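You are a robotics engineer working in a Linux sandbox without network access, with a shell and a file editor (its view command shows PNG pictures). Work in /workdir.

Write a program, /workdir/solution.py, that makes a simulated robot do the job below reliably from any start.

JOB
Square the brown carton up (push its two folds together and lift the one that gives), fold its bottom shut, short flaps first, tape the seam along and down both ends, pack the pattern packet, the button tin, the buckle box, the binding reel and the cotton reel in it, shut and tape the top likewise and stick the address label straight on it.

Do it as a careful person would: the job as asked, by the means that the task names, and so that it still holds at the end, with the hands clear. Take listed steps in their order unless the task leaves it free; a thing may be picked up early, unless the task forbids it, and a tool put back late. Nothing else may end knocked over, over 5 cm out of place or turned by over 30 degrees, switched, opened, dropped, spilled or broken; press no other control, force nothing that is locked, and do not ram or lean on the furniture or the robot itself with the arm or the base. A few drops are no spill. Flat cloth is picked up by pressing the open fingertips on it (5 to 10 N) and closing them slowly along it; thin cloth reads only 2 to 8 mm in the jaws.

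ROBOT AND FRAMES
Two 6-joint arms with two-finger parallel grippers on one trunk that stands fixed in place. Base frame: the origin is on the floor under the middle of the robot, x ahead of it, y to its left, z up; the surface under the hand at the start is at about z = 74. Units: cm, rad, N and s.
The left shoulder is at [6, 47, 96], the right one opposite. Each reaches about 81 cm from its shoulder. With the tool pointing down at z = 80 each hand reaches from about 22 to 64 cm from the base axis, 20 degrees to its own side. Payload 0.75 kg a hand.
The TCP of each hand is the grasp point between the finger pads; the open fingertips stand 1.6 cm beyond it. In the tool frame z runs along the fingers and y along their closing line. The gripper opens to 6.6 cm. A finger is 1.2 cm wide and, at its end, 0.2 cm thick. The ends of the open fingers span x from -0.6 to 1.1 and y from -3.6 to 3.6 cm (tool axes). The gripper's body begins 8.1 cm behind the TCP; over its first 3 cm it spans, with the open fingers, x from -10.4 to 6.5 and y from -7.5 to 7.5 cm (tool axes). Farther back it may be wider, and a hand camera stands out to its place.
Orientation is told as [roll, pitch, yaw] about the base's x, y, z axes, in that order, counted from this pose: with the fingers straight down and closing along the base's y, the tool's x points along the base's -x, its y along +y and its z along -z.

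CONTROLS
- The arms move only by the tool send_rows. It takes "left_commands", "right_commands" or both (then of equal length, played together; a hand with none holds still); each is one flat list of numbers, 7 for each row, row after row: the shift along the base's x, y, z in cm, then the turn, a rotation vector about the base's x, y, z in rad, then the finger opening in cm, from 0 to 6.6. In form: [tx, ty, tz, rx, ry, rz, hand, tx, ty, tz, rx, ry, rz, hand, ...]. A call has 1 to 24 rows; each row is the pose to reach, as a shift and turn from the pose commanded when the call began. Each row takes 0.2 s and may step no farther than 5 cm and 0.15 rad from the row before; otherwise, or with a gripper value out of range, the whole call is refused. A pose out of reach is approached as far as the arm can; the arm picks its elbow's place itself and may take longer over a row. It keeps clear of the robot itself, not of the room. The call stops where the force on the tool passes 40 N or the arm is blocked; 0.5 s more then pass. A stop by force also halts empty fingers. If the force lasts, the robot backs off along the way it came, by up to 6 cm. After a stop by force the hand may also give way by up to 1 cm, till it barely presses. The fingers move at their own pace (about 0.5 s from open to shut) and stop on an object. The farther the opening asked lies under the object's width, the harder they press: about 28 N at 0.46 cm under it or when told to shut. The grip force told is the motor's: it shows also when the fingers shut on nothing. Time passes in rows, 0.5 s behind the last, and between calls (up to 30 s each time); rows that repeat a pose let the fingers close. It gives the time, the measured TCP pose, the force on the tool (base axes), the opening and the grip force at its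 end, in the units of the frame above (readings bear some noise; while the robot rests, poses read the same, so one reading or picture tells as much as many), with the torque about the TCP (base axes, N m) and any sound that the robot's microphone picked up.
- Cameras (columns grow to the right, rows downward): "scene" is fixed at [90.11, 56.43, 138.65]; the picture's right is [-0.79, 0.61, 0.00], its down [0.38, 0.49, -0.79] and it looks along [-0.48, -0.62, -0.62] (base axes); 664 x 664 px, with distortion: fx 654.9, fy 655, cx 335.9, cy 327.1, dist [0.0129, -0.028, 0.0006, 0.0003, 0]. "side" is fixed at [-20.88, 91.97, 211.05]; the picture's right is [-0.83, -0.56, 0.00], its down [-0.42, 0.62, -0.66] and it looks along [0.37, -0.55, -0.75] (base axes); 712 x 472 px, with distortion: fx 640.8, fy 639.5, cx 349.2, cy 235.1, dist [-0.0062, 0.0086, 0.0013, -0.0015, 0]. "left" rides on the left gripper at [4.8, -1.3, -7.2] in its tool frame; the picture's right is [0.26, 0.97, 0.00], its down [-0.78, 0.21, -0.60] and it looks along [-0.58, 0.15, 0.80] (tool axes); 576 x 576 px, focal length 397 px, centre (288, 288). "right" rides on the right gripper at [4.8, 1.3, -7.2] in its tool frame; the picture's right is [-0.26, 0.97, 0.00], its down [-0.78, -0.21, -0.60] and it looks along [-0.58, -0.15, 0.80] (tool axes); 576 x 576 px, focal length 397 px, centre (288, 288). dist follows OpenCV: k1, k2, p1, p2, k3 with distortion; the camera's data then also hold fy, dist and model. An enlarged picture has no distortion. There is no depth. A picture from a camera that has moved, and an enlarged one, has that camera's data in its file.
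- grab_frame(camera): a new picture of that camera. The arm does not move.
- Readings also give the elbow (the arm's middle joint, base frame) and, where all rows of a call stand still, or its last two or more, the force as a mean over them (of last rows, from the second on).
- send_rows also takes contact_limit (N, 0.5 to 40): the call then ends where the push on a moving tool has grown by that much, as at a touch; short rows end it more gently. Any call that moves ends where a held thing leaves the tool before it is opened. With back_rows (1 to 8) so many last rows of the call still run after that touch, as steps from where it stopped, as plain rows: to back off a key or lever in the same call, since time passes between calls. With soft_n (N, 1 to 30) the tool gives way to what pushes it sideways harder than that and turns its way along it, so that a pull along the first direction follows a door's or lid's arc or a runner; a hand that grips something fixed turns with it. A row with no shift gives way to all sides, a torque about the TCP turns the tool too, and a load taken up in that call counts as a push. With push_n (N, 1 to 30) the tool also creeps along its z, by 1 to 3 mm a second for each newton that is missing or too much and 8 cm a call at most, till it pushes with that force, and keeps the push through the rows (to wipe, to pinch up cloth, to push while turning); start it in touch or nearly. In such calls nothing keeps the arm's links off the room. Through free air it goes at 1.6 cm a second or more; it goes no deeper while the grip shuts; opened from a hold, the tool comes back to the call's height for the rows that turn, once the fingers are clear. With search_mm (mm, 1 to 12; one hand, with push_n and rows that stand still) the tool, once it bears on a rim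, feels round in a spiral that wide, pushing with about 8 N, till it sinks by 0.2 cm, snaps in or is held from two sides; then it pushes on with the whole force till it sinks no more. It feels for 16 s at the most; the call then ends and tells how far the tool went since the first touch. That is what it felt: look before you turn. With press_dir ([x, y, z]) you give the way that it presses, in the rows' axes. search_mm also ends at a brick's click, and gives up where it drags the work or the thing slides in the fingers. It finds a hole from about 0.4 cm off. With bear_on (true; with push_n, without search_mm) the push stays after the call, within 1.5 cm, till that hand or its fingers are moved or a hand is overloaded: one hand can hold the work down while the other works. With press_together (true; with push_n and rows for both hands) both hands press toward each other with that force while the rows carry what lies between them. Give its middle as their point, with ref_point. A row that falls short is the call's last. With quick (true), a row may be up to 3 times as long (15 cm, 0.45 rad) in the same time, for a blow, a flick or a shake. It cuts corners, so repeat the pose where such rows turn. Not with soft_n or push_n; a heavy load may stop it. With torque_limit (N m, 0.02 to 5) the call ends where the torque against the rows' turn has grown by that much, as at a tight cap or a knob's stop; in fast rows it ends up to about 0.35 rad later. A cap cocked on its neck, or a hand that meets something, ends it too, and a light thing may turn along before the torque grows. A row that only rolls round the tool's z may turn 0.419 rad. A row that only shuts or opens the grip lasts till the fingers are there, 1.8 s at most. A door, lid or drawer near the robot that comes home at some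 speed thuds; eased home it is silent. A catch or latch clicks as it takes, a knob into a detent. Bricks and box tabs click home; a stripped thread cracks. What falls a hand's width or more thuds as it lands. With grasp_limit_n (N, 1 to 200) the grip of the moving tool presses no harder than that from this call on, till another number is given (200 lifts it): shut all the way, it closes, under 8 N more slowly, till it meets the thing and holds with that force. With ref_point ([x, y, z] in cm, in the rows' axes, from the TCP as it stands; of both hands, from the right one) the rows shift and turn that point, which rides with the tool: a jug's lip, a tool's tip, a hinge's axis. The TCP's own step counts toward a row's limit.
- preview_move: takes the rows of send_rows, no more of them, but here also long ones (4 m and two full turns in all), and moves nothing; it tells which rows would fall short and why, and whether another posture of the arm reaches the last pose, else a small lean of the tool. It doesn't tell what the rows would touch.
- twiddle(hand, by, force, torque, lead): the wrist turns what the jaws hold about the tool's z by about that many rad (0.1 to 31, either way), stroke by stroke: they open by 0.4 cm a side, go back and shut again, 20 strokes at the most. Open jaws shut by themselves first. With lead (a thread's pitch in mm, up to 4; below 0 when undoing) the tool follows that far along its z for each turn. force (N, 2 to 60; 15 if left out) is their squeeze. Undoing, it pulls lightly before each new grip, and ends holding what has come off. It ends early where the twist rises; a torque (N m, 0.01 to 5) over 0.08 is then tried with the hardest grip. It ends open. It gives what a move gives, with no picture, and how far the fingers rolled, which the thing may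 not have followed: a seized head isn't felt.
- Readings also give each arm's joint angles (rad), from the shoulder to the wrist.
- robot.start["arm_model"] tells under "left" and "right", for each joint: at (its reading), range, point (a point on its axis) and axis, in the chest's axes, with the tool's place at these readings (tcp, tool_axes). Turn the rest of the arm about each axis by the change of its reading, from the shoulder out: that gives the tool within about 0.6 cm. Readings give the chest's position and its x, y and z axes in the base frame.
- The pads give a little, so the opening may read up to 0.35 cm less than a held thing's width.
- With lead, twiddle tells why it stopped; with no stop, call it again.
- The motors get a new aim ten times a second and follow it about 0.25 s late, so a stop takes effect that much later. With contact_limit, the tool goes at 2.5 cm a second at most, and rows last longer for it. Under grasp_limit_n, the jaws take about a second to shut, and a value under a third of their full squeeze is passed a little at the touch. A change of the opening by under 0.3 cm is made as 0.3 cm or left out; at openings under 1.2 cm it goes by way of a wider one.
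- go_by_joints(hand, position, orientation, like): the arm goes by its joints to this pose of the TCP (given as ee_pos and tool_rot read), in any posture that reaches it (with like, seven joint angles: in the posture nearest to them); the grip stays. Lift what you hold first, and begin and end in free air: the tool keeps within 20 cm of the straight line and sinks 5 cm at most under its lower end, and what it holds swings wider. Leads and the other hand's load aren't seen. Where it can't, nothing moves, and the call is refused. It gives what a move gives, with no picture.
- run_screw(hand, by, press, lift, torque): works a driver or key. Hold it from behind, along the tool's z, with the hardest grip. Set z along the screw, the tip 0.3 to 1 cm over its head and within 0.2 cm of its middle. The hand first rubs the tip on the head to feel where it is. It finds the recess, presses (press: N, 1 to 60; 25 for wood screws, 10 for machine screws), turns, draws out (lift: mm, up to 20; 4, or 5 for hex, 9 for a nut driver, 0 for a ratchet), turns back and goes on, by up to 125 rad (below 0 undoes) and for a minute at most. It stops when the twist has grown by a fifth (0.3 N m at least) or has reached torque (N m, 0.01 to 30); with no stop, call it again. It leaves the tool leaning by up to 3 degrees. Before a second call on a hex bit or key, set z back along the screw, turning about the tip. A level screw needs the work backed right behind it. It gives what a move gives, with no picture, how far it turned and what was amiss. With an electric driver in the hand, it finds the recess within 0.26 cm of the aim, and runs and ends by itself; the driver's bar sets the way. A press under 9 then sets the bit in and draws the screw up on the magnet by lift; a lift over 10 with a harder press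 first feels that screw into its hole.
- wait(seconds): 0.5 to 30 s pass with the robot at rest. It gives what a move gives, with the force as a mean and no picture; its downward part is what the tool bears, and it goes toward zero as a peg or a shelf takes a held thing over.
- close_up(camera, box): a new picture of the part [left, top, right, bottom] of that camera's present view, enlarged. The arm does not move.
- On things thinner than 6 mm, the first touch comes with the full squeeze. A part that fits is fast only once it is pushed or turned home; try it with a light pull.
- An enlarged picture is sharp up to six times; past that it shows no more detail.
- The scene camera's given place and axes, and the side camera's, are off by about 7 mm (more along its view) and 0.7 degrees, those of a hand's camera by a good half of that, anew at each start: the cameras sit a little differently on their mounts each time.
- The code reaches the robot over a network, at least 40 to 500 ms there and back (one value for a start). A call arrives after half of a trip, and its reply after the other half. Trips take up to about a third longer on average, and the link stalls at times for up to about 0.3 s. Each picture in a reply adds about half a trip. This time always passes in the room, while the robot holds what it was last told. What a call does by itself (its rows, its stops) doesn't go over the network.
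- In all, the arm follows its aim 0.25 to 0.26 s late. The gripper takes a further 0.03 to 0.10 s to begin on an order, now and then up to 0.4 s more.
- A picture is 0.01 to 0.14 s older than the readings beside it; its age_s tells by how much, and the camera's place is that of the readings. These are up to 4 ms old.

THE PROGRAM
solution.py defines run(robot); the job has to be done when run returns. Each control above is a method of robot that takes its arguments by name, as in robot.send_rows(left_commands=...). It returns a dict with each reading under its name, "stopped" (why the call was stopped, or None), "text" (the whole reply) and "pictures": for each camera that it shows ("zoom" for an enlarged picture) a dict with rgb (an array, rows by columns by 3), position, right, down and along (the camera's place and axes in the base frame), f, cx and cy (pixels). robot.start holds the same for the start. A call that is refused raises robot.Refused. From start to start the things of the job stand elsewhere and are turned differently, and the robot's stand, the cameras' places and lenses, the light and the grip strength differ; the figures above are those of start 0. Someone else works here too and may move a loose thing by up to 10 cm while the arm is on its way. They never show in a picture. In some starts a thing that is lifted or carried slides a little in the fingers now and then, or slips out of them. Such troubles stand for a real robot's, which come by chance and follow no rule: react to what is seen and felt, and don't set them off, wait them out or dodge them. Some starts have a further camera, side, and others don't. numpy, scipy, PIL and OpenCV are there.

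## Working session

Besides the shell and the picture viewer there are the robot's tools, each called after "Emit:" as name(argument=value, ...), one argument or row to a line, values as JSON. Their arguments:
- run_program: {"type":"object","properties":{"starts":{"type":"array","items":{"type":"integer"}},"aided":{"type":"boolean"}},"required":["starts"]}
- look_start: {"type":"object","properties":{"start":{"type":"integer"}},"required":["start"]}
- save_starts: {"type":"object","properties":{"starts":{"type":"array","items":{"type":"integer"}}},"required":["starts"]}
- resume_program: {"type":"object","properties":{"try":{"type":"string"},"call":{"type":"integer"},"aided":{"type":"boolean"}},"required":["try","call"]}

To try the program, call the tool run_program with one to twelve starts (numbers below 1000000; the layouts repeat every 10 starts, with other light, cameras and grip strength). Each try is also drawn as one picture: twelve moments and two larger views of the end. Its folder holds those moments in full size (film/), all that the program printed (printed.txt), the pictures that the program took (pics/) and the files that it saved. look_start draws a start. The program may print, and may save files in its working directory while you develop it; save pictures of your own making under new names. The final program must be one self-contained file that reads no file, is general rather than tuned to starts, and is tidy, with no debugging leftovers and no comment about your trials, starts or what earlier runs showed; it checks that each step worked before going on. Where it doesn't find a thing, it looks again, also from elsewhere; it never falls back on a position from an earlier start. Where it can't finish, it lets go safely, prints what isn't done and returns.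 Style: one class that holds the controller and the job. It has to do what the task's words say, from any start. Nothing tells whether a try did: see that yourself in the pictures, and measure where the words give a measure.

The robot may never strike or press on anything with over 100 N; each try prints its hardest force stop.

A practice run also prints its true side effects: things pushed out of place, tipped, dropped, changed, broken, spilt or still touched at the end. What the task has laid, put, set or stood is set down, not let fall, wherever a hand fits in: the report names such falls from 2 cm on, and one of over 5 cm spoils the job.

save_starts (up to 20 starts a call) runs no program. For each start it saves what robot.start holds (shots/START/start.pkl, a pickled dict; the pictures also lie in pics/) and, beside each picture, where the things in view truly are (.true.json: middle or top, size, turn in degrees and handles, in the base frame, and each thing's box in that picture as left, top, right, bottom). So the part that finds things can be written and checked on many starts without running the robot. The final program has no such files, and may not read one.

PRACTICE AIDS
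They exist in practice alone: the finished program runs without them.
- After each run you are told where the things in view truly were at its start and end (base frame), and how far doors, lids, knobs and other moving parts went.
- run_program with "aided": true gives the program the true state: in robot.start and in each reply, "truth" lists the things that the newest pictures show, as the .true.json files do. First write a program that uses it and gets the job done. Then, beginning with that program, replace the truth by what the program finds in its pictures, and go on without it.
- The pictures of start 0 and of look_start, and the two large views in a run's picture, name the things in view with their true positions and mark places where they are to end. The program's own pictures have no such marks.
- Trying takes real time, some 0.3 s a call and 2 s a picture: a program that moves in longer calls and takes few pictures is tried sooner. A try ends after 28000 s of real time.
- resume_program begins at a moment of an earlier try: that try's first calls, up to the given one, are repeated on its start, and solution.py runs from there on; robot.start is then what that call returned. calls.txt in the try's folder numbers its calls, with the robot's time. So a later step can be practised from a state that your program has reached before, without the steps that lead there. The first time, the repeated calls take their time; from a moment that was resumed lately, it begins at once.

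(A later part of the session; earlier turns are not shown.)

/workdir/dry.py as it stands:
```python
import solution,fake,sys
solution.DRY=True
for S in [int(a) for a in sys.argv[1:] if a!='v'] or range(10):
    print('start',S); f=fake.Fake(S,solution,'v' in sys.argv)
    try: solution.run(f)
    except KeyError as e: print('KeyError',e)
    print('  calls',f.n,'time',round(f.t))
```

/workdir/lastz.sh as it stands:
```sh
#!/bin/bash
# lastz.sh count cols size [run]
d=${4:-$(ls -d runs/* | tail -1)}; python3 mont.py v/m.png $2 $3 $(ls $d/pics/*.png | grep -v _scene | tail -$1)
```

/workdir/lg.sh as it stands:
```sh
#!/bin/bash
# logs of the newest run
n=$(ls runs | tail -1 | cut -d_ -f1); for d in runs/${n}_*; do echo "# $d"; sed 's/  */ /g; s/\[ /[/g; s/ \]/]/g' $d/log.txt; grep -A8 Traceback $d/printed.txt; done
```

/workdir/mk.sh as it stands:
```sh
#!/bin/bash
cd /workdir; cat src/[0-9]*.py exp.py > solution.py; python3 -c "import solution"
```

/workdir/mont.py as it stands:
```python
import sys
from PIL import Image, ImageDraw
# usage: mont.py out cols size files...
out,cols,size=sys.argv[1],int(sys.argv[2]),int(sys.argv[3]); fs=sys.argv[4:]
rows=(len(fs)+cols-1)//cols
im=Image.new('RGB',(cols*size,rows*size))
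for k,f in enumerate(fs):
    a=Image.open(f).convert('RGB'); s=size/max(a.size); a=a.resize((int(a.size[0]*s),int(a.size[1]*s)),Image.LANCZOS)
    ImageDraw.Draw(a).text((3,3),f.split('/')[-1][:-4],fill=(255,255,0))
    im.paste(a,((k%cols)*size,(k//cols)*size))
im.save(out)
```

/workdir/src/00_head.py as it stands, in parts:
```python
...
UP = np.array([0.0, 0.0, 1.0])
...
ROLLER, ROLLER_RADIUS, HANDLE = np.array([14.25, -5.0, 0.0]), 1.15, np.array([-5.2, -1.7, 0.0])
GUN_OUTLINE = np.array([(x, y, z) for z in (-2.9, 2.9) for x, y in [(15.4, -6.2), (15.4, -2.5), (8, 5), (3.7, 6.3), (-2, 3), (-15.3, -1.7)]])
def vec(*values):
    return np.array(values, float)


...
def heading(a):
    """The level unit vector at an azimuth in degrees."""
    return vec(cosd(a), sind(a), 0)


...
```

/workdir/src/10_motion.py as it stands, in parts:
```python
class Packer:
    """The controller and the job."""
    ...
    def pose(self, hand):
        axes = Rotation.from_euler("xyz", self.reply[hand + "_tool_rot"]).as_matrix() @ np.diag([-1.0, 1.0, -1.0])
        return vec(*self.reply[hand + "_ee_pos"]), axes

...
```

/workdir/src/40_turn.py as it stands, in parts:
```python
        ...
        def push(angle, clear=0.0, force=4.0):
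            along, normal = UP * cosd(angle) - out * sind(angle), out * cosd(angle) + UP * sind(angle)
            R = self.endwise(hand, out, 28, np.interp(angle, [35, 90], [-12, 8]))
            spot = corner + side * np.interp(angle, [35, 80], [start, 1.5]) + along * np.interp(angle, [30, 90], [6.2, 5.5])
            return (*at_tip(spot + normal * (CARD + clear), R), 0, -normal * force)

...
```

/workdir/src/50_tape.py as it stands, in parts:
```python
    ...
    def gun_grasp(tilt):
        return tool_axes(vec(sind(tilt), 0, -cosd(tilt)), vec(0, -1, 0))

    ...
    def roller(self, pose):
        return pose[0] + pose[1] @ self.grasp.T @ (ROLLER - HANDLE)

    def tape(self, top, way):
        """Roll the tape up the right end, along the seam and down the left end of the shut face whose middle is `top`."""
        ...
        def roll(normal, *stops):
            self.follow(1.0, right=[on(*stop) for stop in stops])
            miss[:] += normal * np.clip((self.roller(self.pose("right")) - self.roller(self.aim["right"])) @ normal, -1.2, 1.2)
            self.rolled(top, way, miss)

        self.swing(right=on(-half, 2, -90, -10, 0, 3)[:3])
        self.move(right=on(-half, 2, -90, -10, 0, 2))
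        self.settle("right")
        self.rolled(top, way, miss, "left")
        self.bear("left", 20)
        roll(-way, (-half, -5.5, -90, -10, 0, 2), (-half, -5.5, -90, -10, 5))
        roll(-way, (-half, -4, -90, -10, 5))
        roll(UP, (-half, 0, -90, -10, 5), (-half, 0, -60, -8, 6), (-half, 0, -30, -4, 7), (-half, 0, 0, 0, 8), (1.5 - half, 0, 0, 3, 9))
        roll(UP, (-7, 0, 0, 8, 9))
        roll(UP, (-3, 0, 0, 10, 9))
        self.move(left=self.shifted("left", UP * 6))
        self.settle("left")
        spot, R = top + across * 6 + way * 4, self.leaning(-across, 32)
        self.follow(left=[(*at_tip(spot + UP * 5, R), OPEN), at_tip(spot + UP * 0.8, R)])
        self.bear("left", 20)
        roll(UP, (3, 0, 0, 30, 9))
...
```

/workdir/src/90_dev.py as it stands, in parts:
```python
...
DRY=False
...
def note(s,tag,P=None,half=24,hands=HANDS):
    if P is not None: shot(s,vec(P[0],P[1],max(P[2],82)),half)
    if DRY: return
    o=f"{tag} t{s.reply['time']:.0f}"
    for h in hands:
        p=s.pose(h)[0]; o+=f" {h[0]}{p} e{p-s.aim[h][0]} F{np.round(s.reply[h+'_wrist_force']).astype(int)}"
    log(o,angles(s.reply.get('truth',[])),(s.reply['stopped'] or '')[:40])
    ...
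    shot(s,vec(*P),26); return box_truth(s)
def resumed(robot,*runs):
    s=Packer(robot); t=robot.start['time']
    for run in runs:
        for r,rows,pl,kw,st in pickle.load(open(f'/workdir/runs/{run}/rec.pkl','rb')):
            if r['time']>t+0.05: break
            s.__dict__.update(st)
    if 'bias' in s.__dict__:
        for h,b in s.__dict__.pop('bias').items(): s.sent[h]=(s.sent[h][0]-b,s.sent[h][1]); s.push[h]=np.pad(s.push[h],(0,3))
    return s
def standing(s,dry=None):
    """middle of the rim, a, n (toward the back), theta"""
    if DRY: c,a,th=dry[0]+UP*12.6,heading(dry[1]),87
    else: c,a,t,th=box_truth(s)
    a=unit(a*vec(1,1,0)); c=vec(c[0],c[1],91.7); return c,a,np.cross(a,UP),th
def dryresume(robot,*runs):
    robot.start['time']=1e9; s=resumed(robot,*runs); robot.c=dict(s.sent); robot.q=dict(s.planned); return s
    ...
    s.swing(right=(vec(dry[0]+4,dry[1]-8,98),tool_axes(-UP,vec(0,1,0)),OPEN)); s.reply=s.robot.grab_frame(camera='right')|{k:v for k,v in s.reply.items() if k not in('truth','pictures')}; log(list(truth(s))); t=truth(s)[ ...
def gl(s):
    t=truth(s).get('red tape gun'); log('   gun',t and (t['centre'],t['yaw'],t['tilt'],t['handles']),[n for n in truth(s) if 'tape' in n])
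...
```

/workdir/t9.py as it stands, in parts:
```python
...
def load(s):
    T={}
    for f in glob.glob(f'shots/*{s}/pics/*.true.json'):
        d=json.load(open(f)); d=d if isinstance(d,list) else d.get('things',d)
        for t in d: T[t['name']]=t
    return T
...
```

View /workdir/v/m.png

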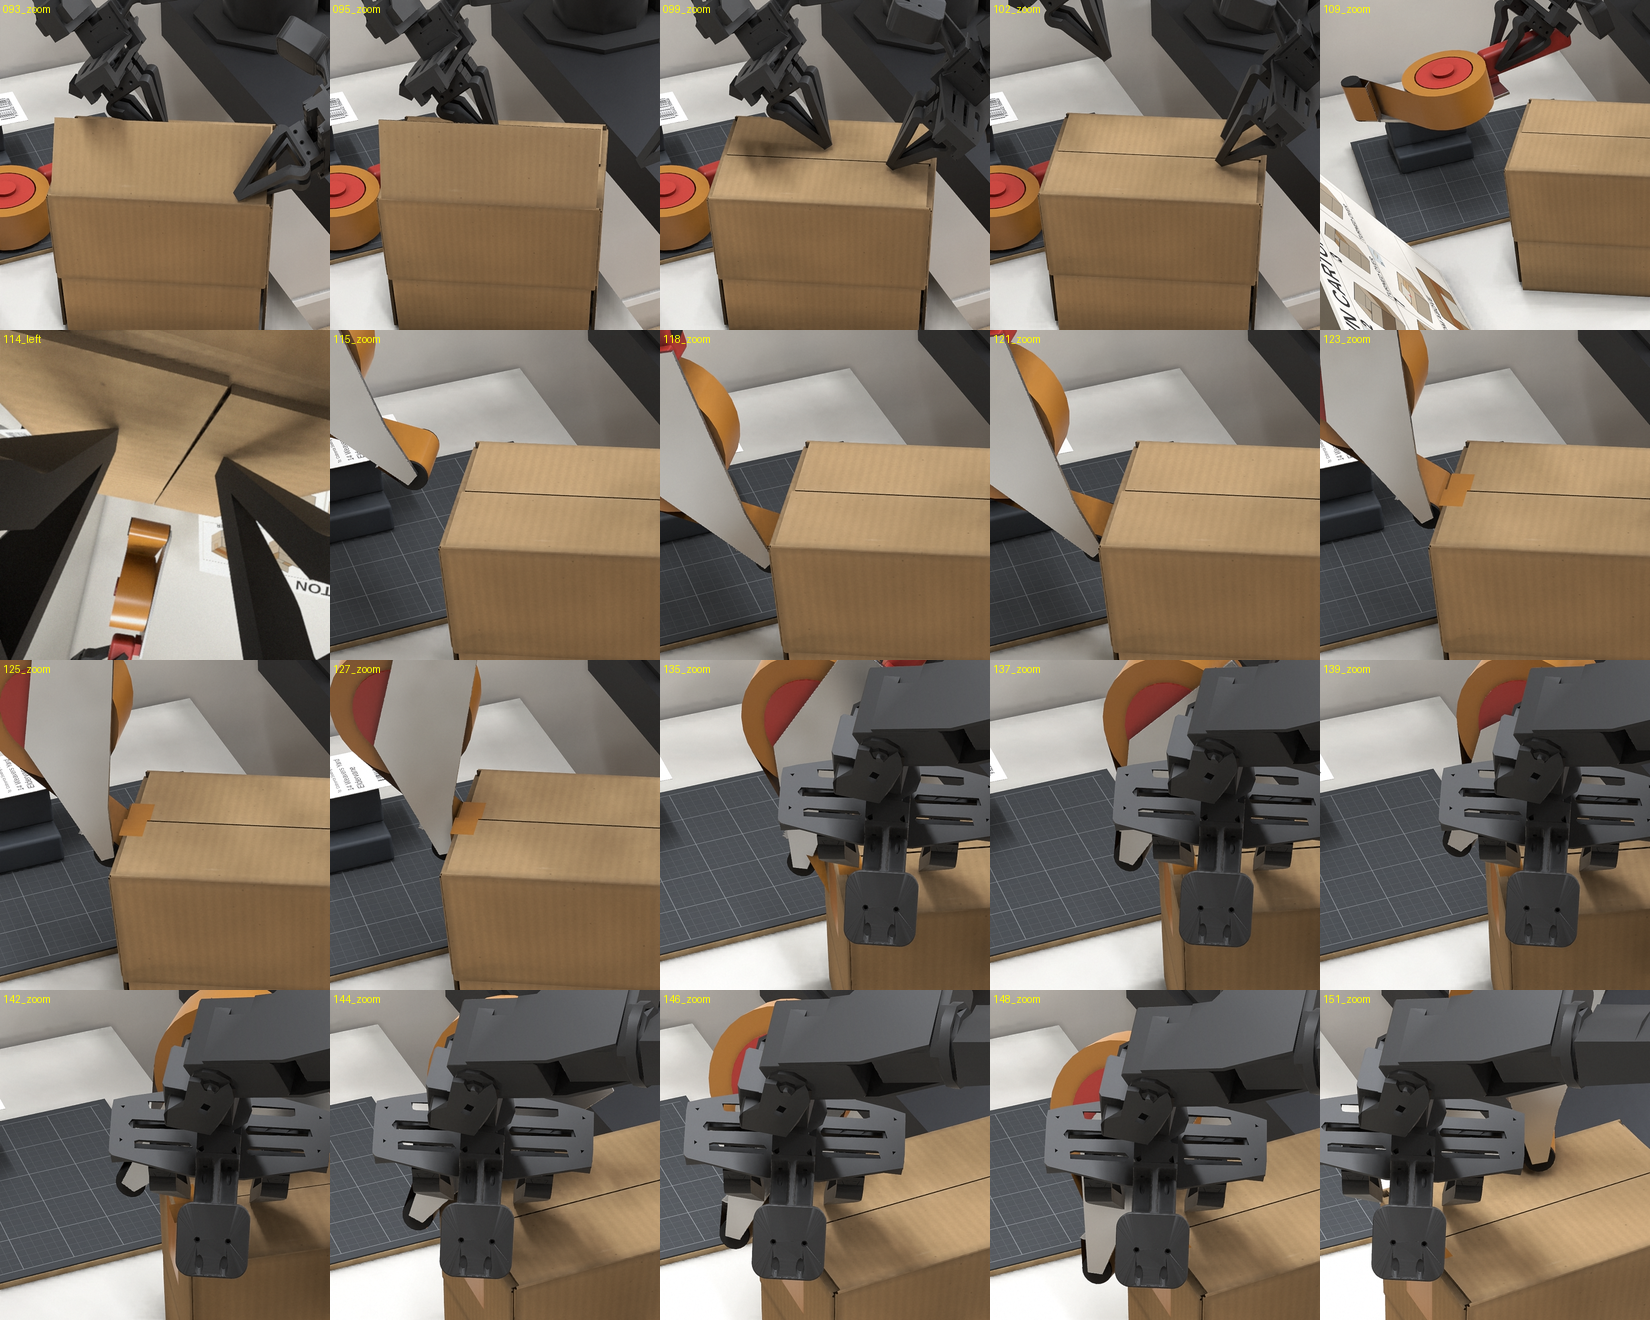

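```bash
cd /workdir && cp exp.py old/exp047.py && grep -n "12[789]\.\|11[78]\." runs/047_start15/calls.txt; python3 - <<'E'
p='src/50_tape.py'; s=open(p).read()
s=s.replace("roll(UP, (-half, 0, -90, -10, 5), (-half, 0, -60, -8, 6), (-half, 0, -30, -4, 7), (-half, 0, 0, 0, 8), (1.5 - half, 0, 0, 3, 9))",
"""roll(0 * UP, (-half, -1, -90, -10, 5), (-half, 1, -90, -10, 2), (-half, 2.5, -90, -8, 0), (1.2 - half, 0, 0, 0, 0, 1.3))
        roll(UP, (1.2 - half, 0, 0, 0, 0), (1.2 - half, 0, 0, 0, 8))""")
s=s.replace("""            miss[:] += normal * np.clip((self.roller(self.pose("right")) - self.roller(self.aim["right"])) @ normal, -1.2, 1.2)
""","""            off = self.roller(self.pose("right")) - self.roller(self.aim["right"])
            miss[:] += normal * np.clip(off @ normal, -1.2, 1.2)
            assert np.linalg.norm(off) < 3.5 and np.abs(miss).max() < 3
""")
open(p,'w').write(s)
E
cat > exp.py <<'E'
def run(robot):
    runs=('032_start15','047_start15')
    s=resumed(robot,*runs) if not DRY else dryresume(robot,*runs)
    s.note('r',vec(39,-5,88)); c,a,n,th=standing(s,(vec(39,-5,74),146))
    s.tape(c+UP*0.25,a)
E
./mk.sh
```

```text
81:81 117.8 s send_rows
82:82 117.9 s close_up
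87:87 128.4 s send_rows
88:88 128.5 s close_up
```

Emit:
resume_program(
  try="047_start15",
  call=88,
  aided=true,
)

```text
start 15: the program crashed; ended at 129 s after 2 calls; force stops 0; side effects: tape gun is still touched; kit carton back bottom is still touched; kit carton front bottom is still touched; picture: runs/048_start15/film.png
truly, at the start (base frame, cm): brown carton middle [37.2, 15.5, 74.2], turned -90.0 degrees; pattern packet middle [43.7, 44.4, 75.9], turned 98.0 degrees; brown carton inside top [32.7, 15.5, 81.8], turned -90.0 degrees; button tin middle [53.2, 40.4, 76.1], turned 94.0 degrees; buckle box middle [52.6, 49.4, 76.0], turned 86.0 degrees; binding reel middle [61.7, 41.0, 76.0], turned 94.0 degrees; cotton reel middle [61.2, 50.0, 77.4], turned 94.0 degrees; address label middle [51.3, -39.7, 82.4], turned -91.0 degrees; brown carton back wall middle [37.1, 0.5, 75.1], turned to 178.0 degrees (shut 90.0, open 0.0); brown carton back bottom flap middle [28.2, 0.5, 75.1], turned to 0.0 degrees (shut 90.0, open 0.0); brown carton back top flap middle [46.0, 0.4, 75.1], turned to 0.0 degrees (shut 90.0, open 0.0); brown carton front bottom flap middle [28.3, 15.5, 74.2], turned to 0.0 degrees (shut 90.0, open 0.0); brown carton left wall middle [37.2, 19.0, 74.8], turned to 2.0 degrees (shut 90.0, open 0.0); brown carton front top flap middle [46.1, 15.4, 74.2], turned to 0.0 degrees (shut 90.0, open 0.0); brown carton left bottom flap middle [28.7, 19.0, 74.8], turned to 0.0 degrees (shut 90.0, open 0.0); brown carton left top flap middle [45.7, 18.9, 74.8], turned to 0.0 degrees (shut 90.0, open 0.0)
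truly, at the end (base frame, cm): brown carton middle [33.9, -14.3, 86.5], turned -28.0 degrees; pattern packet middle [43.7, 44.4, 75.9], turned 98.0 degrees; brown carton inside top [37.4, -7.6, 91.0], turned -28.0 degrees; button tin middle [53.2, 40.4, 76.1], turned 94.0 degrees; buckle box middle [52.6, 49.4, 76.0], turned 86.0 degrees; binding reel middle [61.7, 41.0, 76.0], turned 94.0 degrees; cotton reel middle [61.2, 50.0, 77.4], turned 94.0 degrees; address label middle [51.3, -39.7, 82.4], turned -91.0 degrees; brown carton left bottom flap middle [31.0, -4.2, 91.3], turned to 90.0 degrees (shut 90.0, open 0.0); brown carton left wall middle [27.7, -2.4, 86.6], turned to 89.1 degrees (shut 90.0, open 0.0); red tape gun middle [48.8, -28.4, 91.4], turned 7.0 degrees; brown carton front bottom flap middle [35.7, -11.0, 91.6], turned to 90.3 degrees (shut 90.0, open 0.0); brown carton back bottom flap middle [39.4, -4.3, 91.7], turned to 90.3 degrees (shut 90.0, open 0.0); brown carton back wall middle [41.2, -0.8, 86.6], turned to 90.9 degrees (shut 90.0, open 0.0); brown carton right bottom flap middle [44.1, -11.0, 91.3], turned to 90.0 degrees (shut 90.0, open 0.0); brown carton left top flap middle [27.7, -2.3, 78.1], turned to 0.0 degrees (shut 90.0, open 0.0)
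truly, parts that move: brown carton back wall turns from 90 (shut) to 0 (open) degrees: 178 at the start, 90.7 to 178 on the way, 90.9 at the end; brown carton back bottom flap turns from 90 (shut) to 0 (open) degrees: 0 at the start, -1.4 to 90.3 on the way, 90.3 at the end; brown carton back top flap turns from 90 (shut) to 0 (open) degrees: 0 at the start, 0 to 0.5 on the way, 0.5 at the end; brown carton front bottom flap turns from 90 (shut) to 0 (open) degrees: 0 at the start, -0.2 to 90.4 on the way, 90.3 at the end; brown carton left wall turns from 90 (shut) to 0 (open) degrees: 2 at the start, 2 to 89.3 on the way, 89.1 at the end; brown carton front top flap turns from 90 (shut) to 0 (open) degrees: 0 at the start, 0 to 4.1 on the way, 4.1 at the end; brown carton left bottom flap turns from 90 (shut) to 0 (open) degrees: 0 at the start, 0 to 98.8 on the way, 90 at the end; brown carton left top flap turns from 90 (shut) to 0 (open) degrees: 0 at the start, 0 to 0 on the way, 0 at the end
Traceback (most recent call last):
  File "solution.py", line 665, in run
    s.tape(c+UP*0.25,a)
    ~~~~~~^^^^^^^^^^^^^
  File "solution.py", line 540, in tape
    self.swing(right=on(-half, 2, -90, -10, 0, 3)[:3])
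                     ~~^^^^^^^^^^^^^^^^^^^^^^^^^^
  File "solution.py", line 531, in on
    return self.gun_at(top + way * a + UP * z + normal * (ROLLER_RADIUS + clear) + miss, way, lean, -normal * force)
           ~~~~~~~~~~~^^^^^^^^^^^^^^^^^^^^^^^^^^^^^^^^^^^^^^^^^^^^^^^^^^^^^^^^^^^^^^^^^^^^^^^^^^^^^^^^^^^^^^^^^^^^^^
  File "solution.py", line 520, in gun_at
    return roller + G @ (HANDLE - ROLLER), G @ self.grasp, 0, wrench(force, G @ (ROLLER - HANDLE)) + wrench(UP * 4, G @ (vec(3, 0, 0) - HANDLE))
                                               ^^^^^^^^^^
AttributeError: 'Packer' object has no attribute 'grasp'. Did you mean: 'grip'?
```

```bash
cd /workdir && ./lg.sh | cut -c1-200 | grep -v '^  File\|Traceback'; ./lastz.sh 15 5 330
```

```text
# runs/048_start15
r t128 l[31.4 -3.9 93.] e[-0.5 -0.7 -0.3] F[-1 2 18] r[43.4 -29.9 91.9] e[-0.1 0.2 0.1] F[0 0 -7] th=89 B[f90 b90 l90 r90] T[l0] C=[33.9, -14.3, 86.5] y-28 t90 
    s.tape(c+UP*0.25,a)
    ~~~~~~^^^^^^^^^^^^^
```

View /workdir/v/m.png

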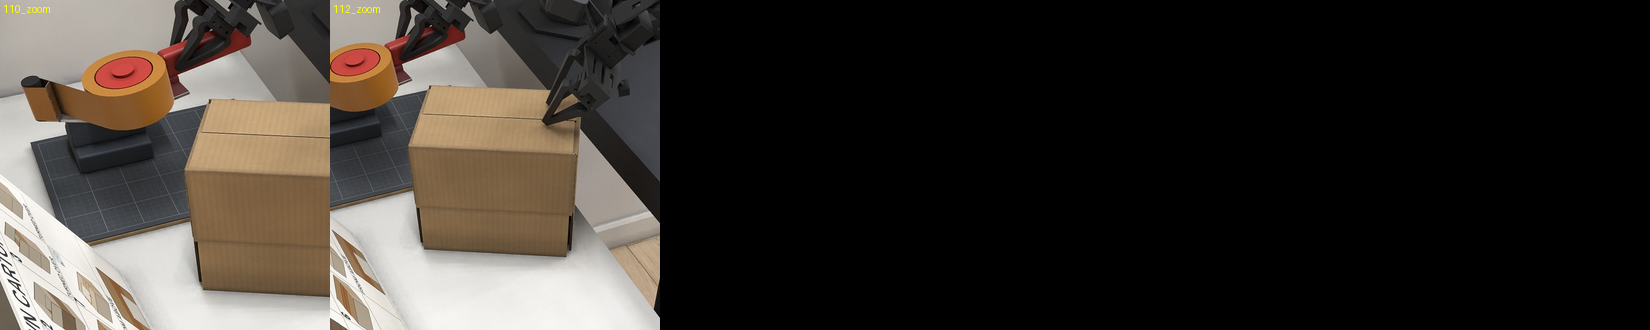

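```bash
cd /workdir && sed -i 's/^    s.tape(c+UP\*0.25,a)/    s.grasp=s.gun_grasp(50); s.load["right"]=[(GUN_OUTLINE-HANDLE)@s.grasp]\n    s.tape(c+UP*0.25,a)/' exp.py && ./mk.sh
```

```text
(no output)
```

Emit:
resume_program(
  try="047_start15",
  call=88,
  aided=true,
)

```text
start 15: the program crashed; ended at 129 s after 2 calls; force stops 0; side effects: tape gun is still touched; kit carton back bottom is still touched; kit carton front bottom is still touched; picture: runs/049_start15/film.png
truly, at the start (base frame, cm): brown carton middle [37.2, 15.5, 74.2], turned -90.0 degrees; pattern packet middle [43.7, 44.4, 75.9], turned 98.0 degrees; brown carton inside top [32.7, 15.5, 81.8], turned -90.0 degrees; button tin middle [53.2, 40.4, 76.1], turned 94.0 degrees; buckle box middle [52.6, 49.4, 76.0], turned 86.0 degrees; binding reel middle [61.7, 41.0, 76.0], turned 94.0 degrees; cotton reel middle [61.2, 50.0, 77.4], turned 94.0 degrees; address label middle [51.3, -39.7, 82.4], turned -91.0 degrees; brown carton back wall middle [37.1, 0.5, 75.1], turned to 178.0 degrees (shut 90.0, open 0.0); brown carton back bottom flap middle [28.2, 0.5, 75.1], turned to 0.0 degrees (shut 90.0, open 0.0); brown carton back top flap middle [46.0, 0.4, 75.1], turned to 0.0 degrees (shut 90.0, open 0.0); brown carton front bottom flap middle [28.3, 15.5, 74.2], turned to 0.0 degrees (shut 90.0, open 0.0); brown carton left wall middle [37.2, 19.0, 74.8], turned to 2.0 degrees (shut 90.0, open 0.0); brown carton front top flap middle [46.1, 15.4, 74.2], turned to 0.0 degrees (shut 90.0, open 0.0); brown carton left bottom flap middle [28.7, 19.0, 74.8], turned to 0.0 degrees (shut 90.0, open 0.0); brown carton left top flap middle [45.7, 18.9, 74.8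], turned to 0.0 degrees (shut 90.0, open 0.0)
truly, at the end (base frame, cm): brown carton middle [33.9, -14.3, 86.5], turned -28.0 degrees; pattern packet middle [43.7, 44.4, 75.9], turned 98.0 degrees; brown carton inside top [37.4, -7.6, 91.0], turned -28.0 degrees; button tin middle [53.2, 40.4, 76.1], turned 94.0 degrees; buckle box middle [52.6, 49.4, 76.0], turned 86.0 degrees; binding reel middle [61.7, 41.0, 76.0], turned 94.0 degrees; cotton reel middle [61.2, 50.0, 77.4], turned 94.0 degrees; address label middle [51.3, -39.7, 82.4], turned -91.0 degrees; brown carton left bottom flap middle [31.0, -4.2, 91.3], turned to 90.0 degrees (shut 90.0, open 0.0); brown carton left wall middle [27.7, -2.4, 86.6], turned to 89.1 degrees (shut 90.0, open 0.0); red tape gun middle [48.8, -28.4, 91.4], turned 7.0 degrees; brown carton front bottom flap middle [35.7, -11.0, 91.6], turned to 90.3 degrees (shut 90.0, open 0.0); brown carton back bottom flap middle [39.4, -4.3, 91.7], turned to 90.3 degrees (shut 90.0, open 0.0); brown carton back wall middle [41.2, -0.8, 86.6], turned to 90.9 degrees (shut 90.0, open 0.0); brown carton right bottom flap middle [44.1, -11.0, 91.3], turned to 90.0 degrees (shut 90.0, open 0.0); brown carton left top flap middle [27.7, -2.3, 78.1], turned to 0.0 degrees (shut 90.0, open 0.0)
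truly, parts that move: brown carton back wall turns from 90 (shut) to 0 (open) degrees: 178 at the start, 90.9 to 178 on the way, 90.9 at the end; brown carton back bottom flap turns from 90 (shut) to 0 (open) degrees: 0 at the start, 0 to 90.3 on the way, 90.3 at the end; brown carton back top flap turns from 90 (shut) to 0 (open) degrees: 0 at the start, 0 to 0 on the way, 0 at the end; brown carton front bottom flap turns from 90 (shut) to 0 (open) degrees: 0 at the start, 0 to 90.3 on the way, 90.3 at the end; brown carton left wall turns from 90 (shut) to 0 (open) degrees: 2 at the start, 2 to 89.1 on the way, 89.1 at the end; brown carton front top flap turns from 90 (shut) to 0 (open) degrees: 0 at the start, 0 to 0 on the way, 0 at the end; brown carton left bottom flap turns from 90 (shut) to 0 (open) degrees: 0 at the start, 0 to 90 on the way, 90 at the end; brown carton left top flap turns from 90 (shut) to 0 (open) degrees: 0 at the start, 0 to 0 on the way, 0 at the end
Traceback (most recent call last):
  File "solution.py", line 666, in run
    s.tape(c+UP*0.25,a)
    ~~~~~~^^^^^^^^^^^^^
  File "solution.py", line 540, in tape
    self.swing(right=on(-half, 2, -90, -10, 0, 3)[:3])
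    ~~~~~~~~~~^^^^^^^^^^^^^^^^^^^^^^^^^^^^^^^^^^^^^^^^
  File "solution.py", line 288, in swing
    return self.drive({h: [(vec(*(np.interp(f * rows[-1], rows, joint) for joint in path.T)), gap, np.zeros(6))
           ~~~~~~~~~~^^^^^^^^^^^^^^^^^^^^^^^^^^^^^^^^^^^^^^^^^^^^^^^^^^^^^^^^^^^^^^^^^^^^^^^^^^^^^^^^^^^^^^^^^^
  File "solution.py", line 233, in drive
    self.push[h] + (force - self.push[h]) * f) for h, (q, gap, force) in points.items()}
                    ~~~~~~^~~~~~~~~~~~~~
ValueError: operands could not be broadcast together with shapes (6,) (9,)
```

```bash
cd /workdir && ./lg.sh | cut -c1-200 | grep -v '^  File\|Traceback'; ./lastz.sh 15 5 330
```

```text
# runs/049_start15
r t128 l[31.4 -3.9 93.] e[-0.5 -0.7 -0.3] F[-1 2 18] r[43.4 -29.9 91.9] e[-0.1 0.2 0.1] F[0 0 -7] th=89 B[f90 b90 l90 r90] T[l0] C=[33.9, -14.3, 86.5] y-28 t90 
    s.tape(c+UP*0.25,a)
    ~~~~~~^^^^^^^^^^^^^
```

View /workdir/v/m.png

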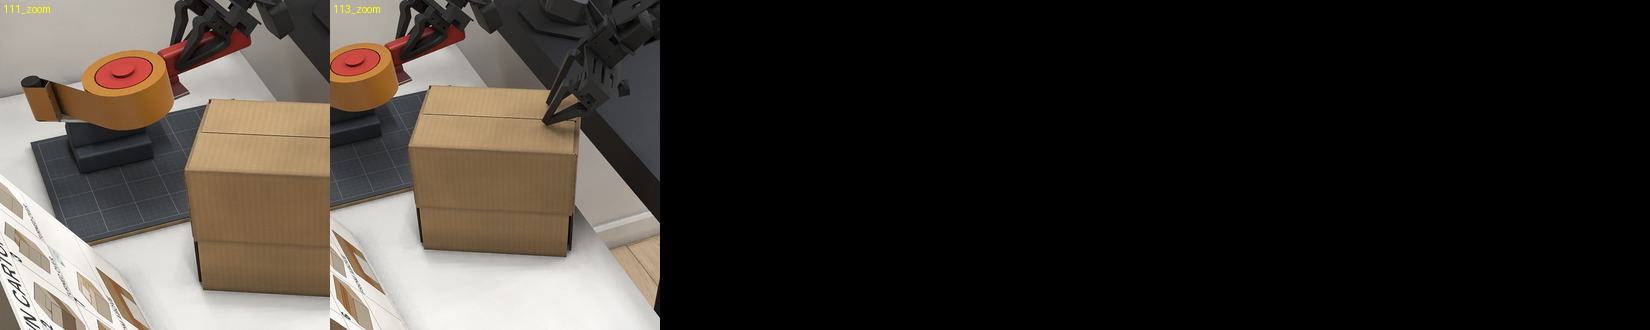

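```bash
cd /workdir && python3 - <<'E'
p='src/90_dev.py'; s=open(p).read()
a=s.index('def resumed'); b=s.index('def standing')
s=s[:a]+'''def resumed(robot,run,call):
    """state of `run` after its call number `call`"""
    t=[float(l.split()[1]) for l in open(f'/workdir/runs/{run}/calls.txt') if l.split()[0]==str(call)][0]
    s=Packer(robot); r,rows,pl,kw,st=[x for x in pickle.load(open(f'/workdir/runs/{run}/rec.pkl','rb')) if x[0]['time']<=t+0.06][-1]
    s.__dict__.update(st)
    if 'bias' in s.__dict__:
        for h,b in s.__dict__.pop('bias').items(): s.sent[h]=(s.sent[h][0]-b,s.sent[h][1]); s.push[h]=np.pad(s.push[h],(0,3))
    if DRY: robot.c=dict(s.sent); robot.q=dict(s.planned); robot.r.update(r); s.reply=dict(robot.r)
    return s
'''+s[b:]
a=s.index('def dryresume'); b=s.index('def gl(s)')
s=s[:a]+s[b:]
open(p,'w').write(s)
E
cat > exp.py <<'E'
def run(robot):
    s=resumed(robot,'047_start15',88)
    s.note('r',vec(39,-5,88)); c,a,n,th=standing(s,(vec(37.6,-7.5,74),152))
    s.grasp=s.gun_grasp(50); s.load["right"]=[(GUN_OUTLINE-HANDLE)@s.grasp]
    s.tape(c+UP*0.25,a)
E
sed -i 's/            assert np.linalg.norm(off)/            assert DRY or np.linalg.norm(off)/; s/            miss\[:\] += normal/            if not DRY: miss[:] += normal/' src/50_tape.py; ./mk.sh; python3 dry.py 15
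```

```text
start 15Traceback (most recent call last):
  File "/workdir/dry.py", line 5, in <module>
    try: solution.run(f)
         ~~~~~~~~~~~~^^^
  File "/workdir/solution.py", line 660, in run
    s.tape(c+UP*0.25,a)
    ~~~~~~^^^^^^^^^^^^^
  File "/workdir/solution.py", line 540, in tape
    self.swing(right=on(-half, 2, -90, -10, 0, 3)[:3])
    ~~~~~~~~~~^^^^^^^^^^^^^^^^^^^^^^^^^^^^^^^^^^^^^^^^
  File "/workdir/solution.py", line 288, in swing
    return self.drive({h: [(vec(*(np.interp(f * rows[-1], rows, joint) for joint in path.T)), gap, np.zeros(6))
           ~~~~~~~~~~^^^^^^^^^^^^^^^^^^^^^^^^^^^^^^^^^^^^^^^^^^^^^^^^^^^^^^^^^^^^^^^^^^^^^^^^^^^^^^^^^^^^^^^^^^
                           for f in np.arange(1, count + 1) / count] for h, (path, rows, gap) in plans.items()}, 4.9)
                           ^^^^^^^^^^^^^^^^^^^^^^^^^^^^^^^^^^^^^^^^^^^^^^^^^^^^^^^^^^^^^^^^^^^^^^^^^^^^^^^^^^^^^^^^^^
  File "/workdir/solution.py", line 233, in drive
    self.push[h] + (force - self.push[h]) * f) for h, (q, gap, force) in points.items()}
                    ~~~~~~^~~~~~~~~~~~~~
ValueError: operands could not be broadcast together with shapes (6,) (9,) 
```

```bash
cd /workdir && grep -n bias src/*.py | cut -c1-120; sed -i '/self.bias = /d' src/00_head.py src/10_motion.py; sed -i 's/np.pad(s.push\[h\],(0,3))/np.pad(s.push[h],(0,6-len(s.push[h])))/' src/90_dev.py; ./mk.sh; python3 dry.py 15
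```

```text
src/10_motion.py:9:        self.bias = {h: np.zeros(3) for h in HANDS}
src/90_dev.py:65:    if 'bias' in s.__dict__:
src/90_dev.py:66:        for h,b in s.__dict__.pop('bias').items(): s.sent[h]=(s.sent[h][0]-b,s.sent[h][1]); s.push[h]=n
start 15
  call 1 tape:539  r: w59.5 room0.55 q4 0.32 jump0.12 q=[0.33, 0.6, 0.59, 0.57, 1.48, -0.6]
  calls 22 time 52
```

Emit:
resume_program(
  try="047_start15",
  call=88,
  aided=true,
)

```text
start 15: the program crashed; ended at 169 s after 29 calls; force stops 0; side effects: tape gun is still touched; kit carton back bottom is still touched; picture: runs/050_start15/film.png
truly, at the start (base frame, cm): brown carton middle [37.2, 15.5, 74.2], turned -90.0 degrees; pattern packet middle [43.7, 44.4, 75.9], turned 98.0 degrees; brown carton inside top [32.7, 15.5, 81.8], turned -90.0 degrees; button tin middle [53.2, 40.4, 76.1], turned 94.0 degrees; buckle box middle [52.6, 49.4, 76.0], turned 86.0 degrees; binding reel middle [61.7, 41.0, 76.0], turned 94.0 degrees; cotton reel middle [61.2, 50.0, 77.4], turned 94.0 degrees; address label middle [51.3, -39.7, 82.4], turned -91.0 degrees; brown carton back wall middle [37.1, 0.5, 75.1], turned to 178.0 degrees (shut 90.0, open 0.0); brown carton back bottom flap middle [28.2, 0.5, 75.1], turned to 0.0 degrees (shut 90.0, open 0.0); brown carton back top flap middle [46.0, 0.4, 75.1], turned to 0.0 degrees (shut 90.0, open 0.0); brown carton front bottom flap middle [28.3, 15.5, 74.2], turned to 0.0 degrees (shut 90.0, open 0.0); brown carton left wall middle [37.2, 19.0, 74.8], turned to 2.0 degrees (shut 90.0, open 0.0); brown carton front top flap middle [46.1, 15.4, 74.2], turned to 0.0 degrees (shut 90.0, open 0.0); brown carton left bottom flap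 middle [28.7, 19.0, 74.8], turned to 0.0 degrees (shut 90.0, open 0.0); brown carton left top flap middle [45.7, 18.9, 74.8], turned to 0.0 degrees (shut 90.0, open 0.0)
truly, at the end (base frame, cm): brown carton middle [33.8, -14.7, 86.5], turned -28.0 degrees; pattern packet middle [43.7, 44.4, 75.9], turned 98.0 degrees; brown carton inside top [37.3, -7.9, 91.0], turned -28.0 degrees; button tin middle [53.2, 40.4, 76.1], turned 94.0 degrees; buckle box middle [52.6, 49.4, 76.0], turned 86.0 degrees; binding reel middle [61.7, 41.0, 76.0], turned 94.0 degrees; cotton reel middle [61.2, 50.0, 77.4], turned 94.0 degrees; address label middle [51.3, -39.7, 82.4], turned -91.0 degrees; brown carton back bottom flap middle [39.4, -4.6, 91.6], turned to 90.3 degrees (shut 90.0, open 0.0); brown carton left bottom flap middle [30.9, -4.6, 91.2], turned to 90.0 degrees (shut 90.0, open 0.0); red tape gun middle [21.2, 1.1, 103.7], turned -30.0 degrees; brown carton back wall middle [41.2, -1.2, 86.6], turned to 91.2 degrees (shut 90.0, open 0.0); brown carton front bottom flap middle [35.5, -11.3, 91.5], turned to 90.3 degrees (shut 90.0, open 0.0); brown carton left wall middle [27.6, -2.7, 86.5], turned to 88.8 degrees (shut 90.0, open 0.0); brown carton right bottom flap middle [44.0, -11.3, 91.2], turned to 90.0 degrees (shut 90.0, open 0.0); brown carton back top flap middle [41.4, -0.8, 77.7], turned to -5.0 degrees (shut 90.0, open 0.0)
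truly, parts that move: brown carton back wall turns from 90 (shut) to 0 (open) degrees: 178 at the start, 90.9 to 178 on the way, 91.2 at the end; brown carton back bottom flap turns from 90 (shut) to 0 (open) degrees: 0 at the start, 0 to 90.3 on the way, 90.3 at the end; brown carton back top flap turns from 90 (shut) to 0 (open) degrees: 0 at the start, -5 to 1.2 on the way, -5 at the end; brown carton front bottom flap turns from 90 (shut) to 0 (open) degrees: 0 at the start, 0 to 90.3 on the way, 90.3 at the end; brown carton left wall turns from 90 (shut) to 0 (open) degrees: 2 at the start, 2 to 89.1 on the way, 88.8 at the end; brown carton front top flap turns from 90 (shut) to 0 (open) degrees: 0 at the start, 0 to 0 on the way, 0 at the end; brown carton left bottom flap turns from 90 (shut) to 0 (open) degrees: 0 at the start, 0 to 90 on the way, 90 at the end; brown carton left top flap turns from 90 (shut) to 0 (open) degrees: 0 at the start, 0 to 0 on the way, 0 at the end
Traceback (most recent call last):
  File "solution.py", line 659, in run
    s.tape(c+UP*0.25,a)
    ~~~~~~^^^^^^^^^^^^^
  File "solution.py", line 557, in tape
    roll(way, (half, 0, 0, 55, 8), (half + 0.5, 0, 30, 55, 6), (half + 0.5, 0, 60, 55, 5), (half, 0, 90, 55, 5), (half, -2, 90, 55, 5))
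    ~~~~^^^^^^^^^^^^^^^^^^^^^^^^^^^^^^^^^^^^^^^^^^^^^^^^^^^^^^^^^^^^^^^^^^^^^^^^^^^^^^^^^^^^^^^^^^^^^^^^^^^^^^^^^^^^^^^^^^^^^^^^^^^^^^^
  File "solution.py", line 536, in roll
    assert DRY or np.linalg.norm(off) < 3.5 and np.abs(miss).max() < 3
           ^^^^^^^^^^^^^^^^^^^^^^^^^^^^^^^^^^^^^^^^^^^^^^^^^^^^^^^^^^^
AssertionError
```

```bash
cd /workdir && ./lg.sh | cut -c1-200 | grep -v '^  File\|Traceback'; ./lastz.sh 15 5 330
```

```text
# runs/050_start15
r t128 l[31.4 -3.9 93.] e[-0.5 -0.7 -0.3] F[-1 2 18] r[43.4 -29.9 91.9] e[-0.1 0.2 0.1] F[0 0 -7] th=89 B[f90 b90 l90 r90] T[l0] C=[33.9, -14.3, 86.5] y-28 t90 
 roller [-14.6 -0. 1.9] miss [0. 0. 0.] F [20. 6. 4.] th=89 B[f90 b90 l90 r90] T[l0] C=[33.9, -14.3, 86.5] y-28 t90
 !! heard:rip
 roller [-12.4 0.1 -5.3] miss [0.1 -0. 0.] F [18. 2. -2.] th=89 B[f90 b90 l90 r90] T[l0] C=[33.8, -14.5, 86.5] y-28 t89
 !! heard:rip
 roller [-12.1 -0.1 -3.8] miss [0.4 -0. 0.] F [2. -4. -10.] th=89 B[f90 b90 l90 r90] T[l0] C=[33.8, -14.5, 86.5] y-28 t89
 !! heard:rip
 roller [-9.6 -0. 2.4] miss [0.4 -0. 0.] F [14. 8. 2.] th=89 B[f90 b90 l90 r90] T[l0] C=[33.8, -14.5, 86.5] y-28 t89
 roller [-9.9 -0.2 0.8] miss [0.4 -0. -0.4] F [-1. -1. 4.] th=89 B[f90 b90 l90 r90] T[l0] C=[33.8, -14.5, 86.5] y-28 t89
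 !! heard:rip
 roller [-7.7 0.4 1.] miss [0.4 -0. -0.1] F [5. 1. 12.] th=89 B[f90 b90 l90 r90] T[l0] C=[33.8, -14.6, 86.5] y-28 t89
 !! heard:rip
 roller [-3.5 0.3 1.1] miss [0.4 -0. -0.] F [6. 2. 11.] th=89 B[f90 b90 l90 r90] T[l0] C=[33.8, -14.6, 86.5] y-28 t89
 !! heard:rip, rip
 roller [2.9 0.4 1.4] miss [0.4 -0. 0.2] F [2. -2. 9.] th=89 B[f90 b90 l90 r90] T[b-5] C=[33.8, -14.6, 86.5] y-28 t89
 !! heard:rip
 roller [9. -0.2 0.6] miss [0.4 -0. -0.5] F [1. -9. 1.] th=89 B[f90 b90 l90 r90] T[b-5] C=[33.8, -14.7, 86.5] y-28 t89
 !! heard:rip, rip
    s.tape(c+UP*0.25,a)
    ~~~~~~^^^^^^^^^^^^^
```

View /workdir/v/m.png

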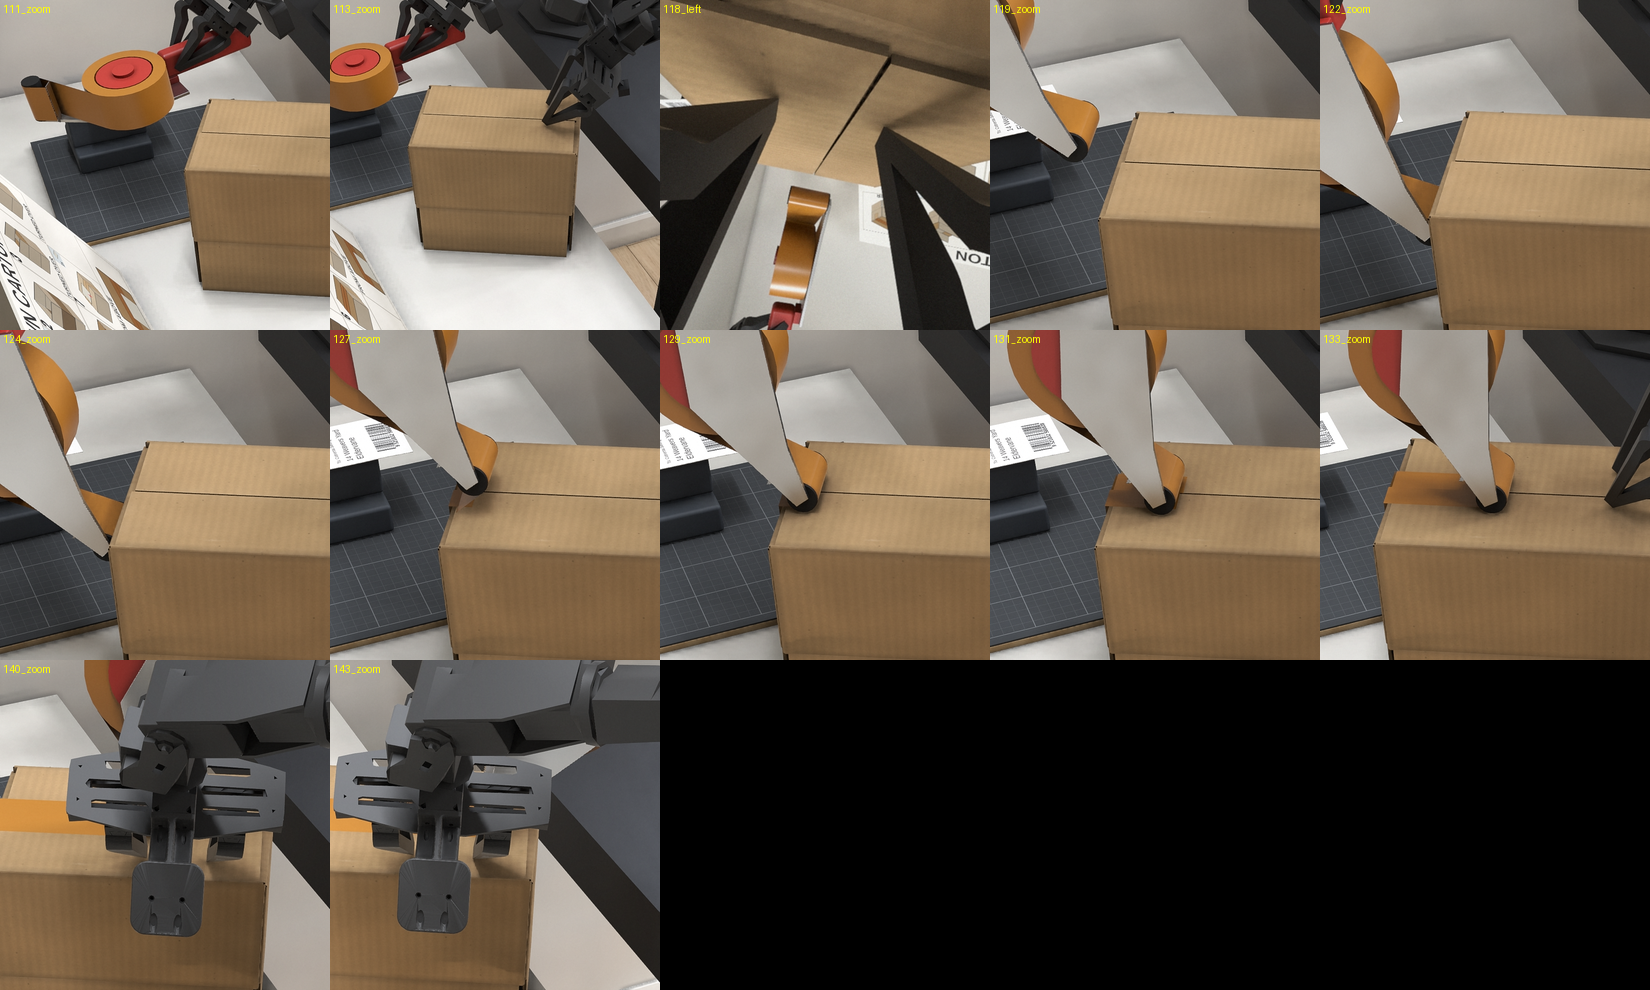

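```bash
cd /workdir && cat > t15.py <<'E'
import pickle,sys; from solution import *
T=Packer.gun_grasp(50); t=heading(152.45); e=vec(37.6,-7.5,91.95); n=np.cross(t,UP)
for r,rows,pl,kw,st in pickle.load(open(f'runs/{sys.argv[1]}/rec.pkl','rb'))[int(sys.argv[2]):]:
    if 'right' not in rows: continue
    R=Rotation.from_euler("xyz", r["right_tool_rot"]).as_matrix() @ np.diag([-1.0, 1.0, -1.0]); p=vec(*r['right_ee_pos'])
    f=lambda p,R: (lambda d: vec(d@t,d@n,d[2]))(p+R@T.T@(ROLLER-HANDLE)-e)
    g=[x for x in r.get('truth',[]) if 'gun' in x['name']]
    print(round(r['time'],1),f(p,R),f(*st['aim']['right']),f(*st['sent']['right']),vec(*r['right_wrist_force']),r.get('heard'),r['right_finger_gap'],g and (g[0]['centre'],g[0]['yaw'],g[0]['tilt']), p+R@T.T@(-HANDLE))
E
python3 t15.py 050_start15 6; ls runs/050_start15/film; python3 -c "
from PIL import Image
im=Image.open('runs/050_start15/film.png'); print(im.size); w,h=im.size; im.crop((0,h*0.52,w,h)).save('v/m.png')"
```

```text
145.4 [-9.7 -0.1  2.4] [-9.8 -0.   2.5] [-9.8  0.5  5.5] [13.6  7.9  2.3] rip 2.18 ([50.5, -14.4, 108.5], 103.0, 92) [ 50.6 -14.4 108.6]
146.9 [-10.   -0.2   0.8] [-9.8 -0.   1.2] [-10.    0.1   1.7] [-0.6 -1.3  4. ] None 2.18 ([50.6, -14.5, 107.0], 105.0, 92) [ 50.7 -14.5 107. ]
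148.9 [-7.7  0.4  1. ] [-6.7 -0.   0.8] [-6.7 -0.   0.9] [ 5.4  1.2 12.5] rip 2.18 ([46.8, -12.4, 107.6], -15.0, 92) [ 46.8 -12.2 107.8]
150.6 [-3.5  0.3  1.1] [-2.7 -0.   1. ] [-2.6 -0.   1.1] [ 5.8  2.3 11. ] rip 2.18 ([42.7, -10.4, 107.6], -22.0, 91) [ 42.8 -10.1 108. ]
162.3 [2.8 0.3 1.4] [ 3.3 -0.   1.1] [ 3.9 -0.1  0.9] [ 2.5 -2.5  9.3] rip, rip 2.18 ([32.8, -5.5, 107.7], -29.0, 90) [ 32.5  -4.8 108.1]
165.7 [ 9.  -0.3  0.6] [ 9.2 -0.1  1.4] [10.1  0.1  1. ] [ 1.4 -8.6  1.1] rip 2.26 ([23.3, -0.9, 105.4], -30.0, 91) [ 22.7   0.  105.6]
168.7 [9.7 0.6 0.4] [12.8 -0.1 -2.5] [ 9.9  0.4 -0.4] [-2.2  2.5  8.9] rip, rip 2.26 ([21.2, 1.1, 103.7], -30.0, 91) [ 20.5   2.1 103.8]
00_128s.png
01_129s.png
02_129s.png
03_136s.png
04_136s.png
05_145s.png
06_145s.png
07_157s.png
08_157s.png
09_166s.png
10_166s.png
11_169s.png
(1280, 1000)
```

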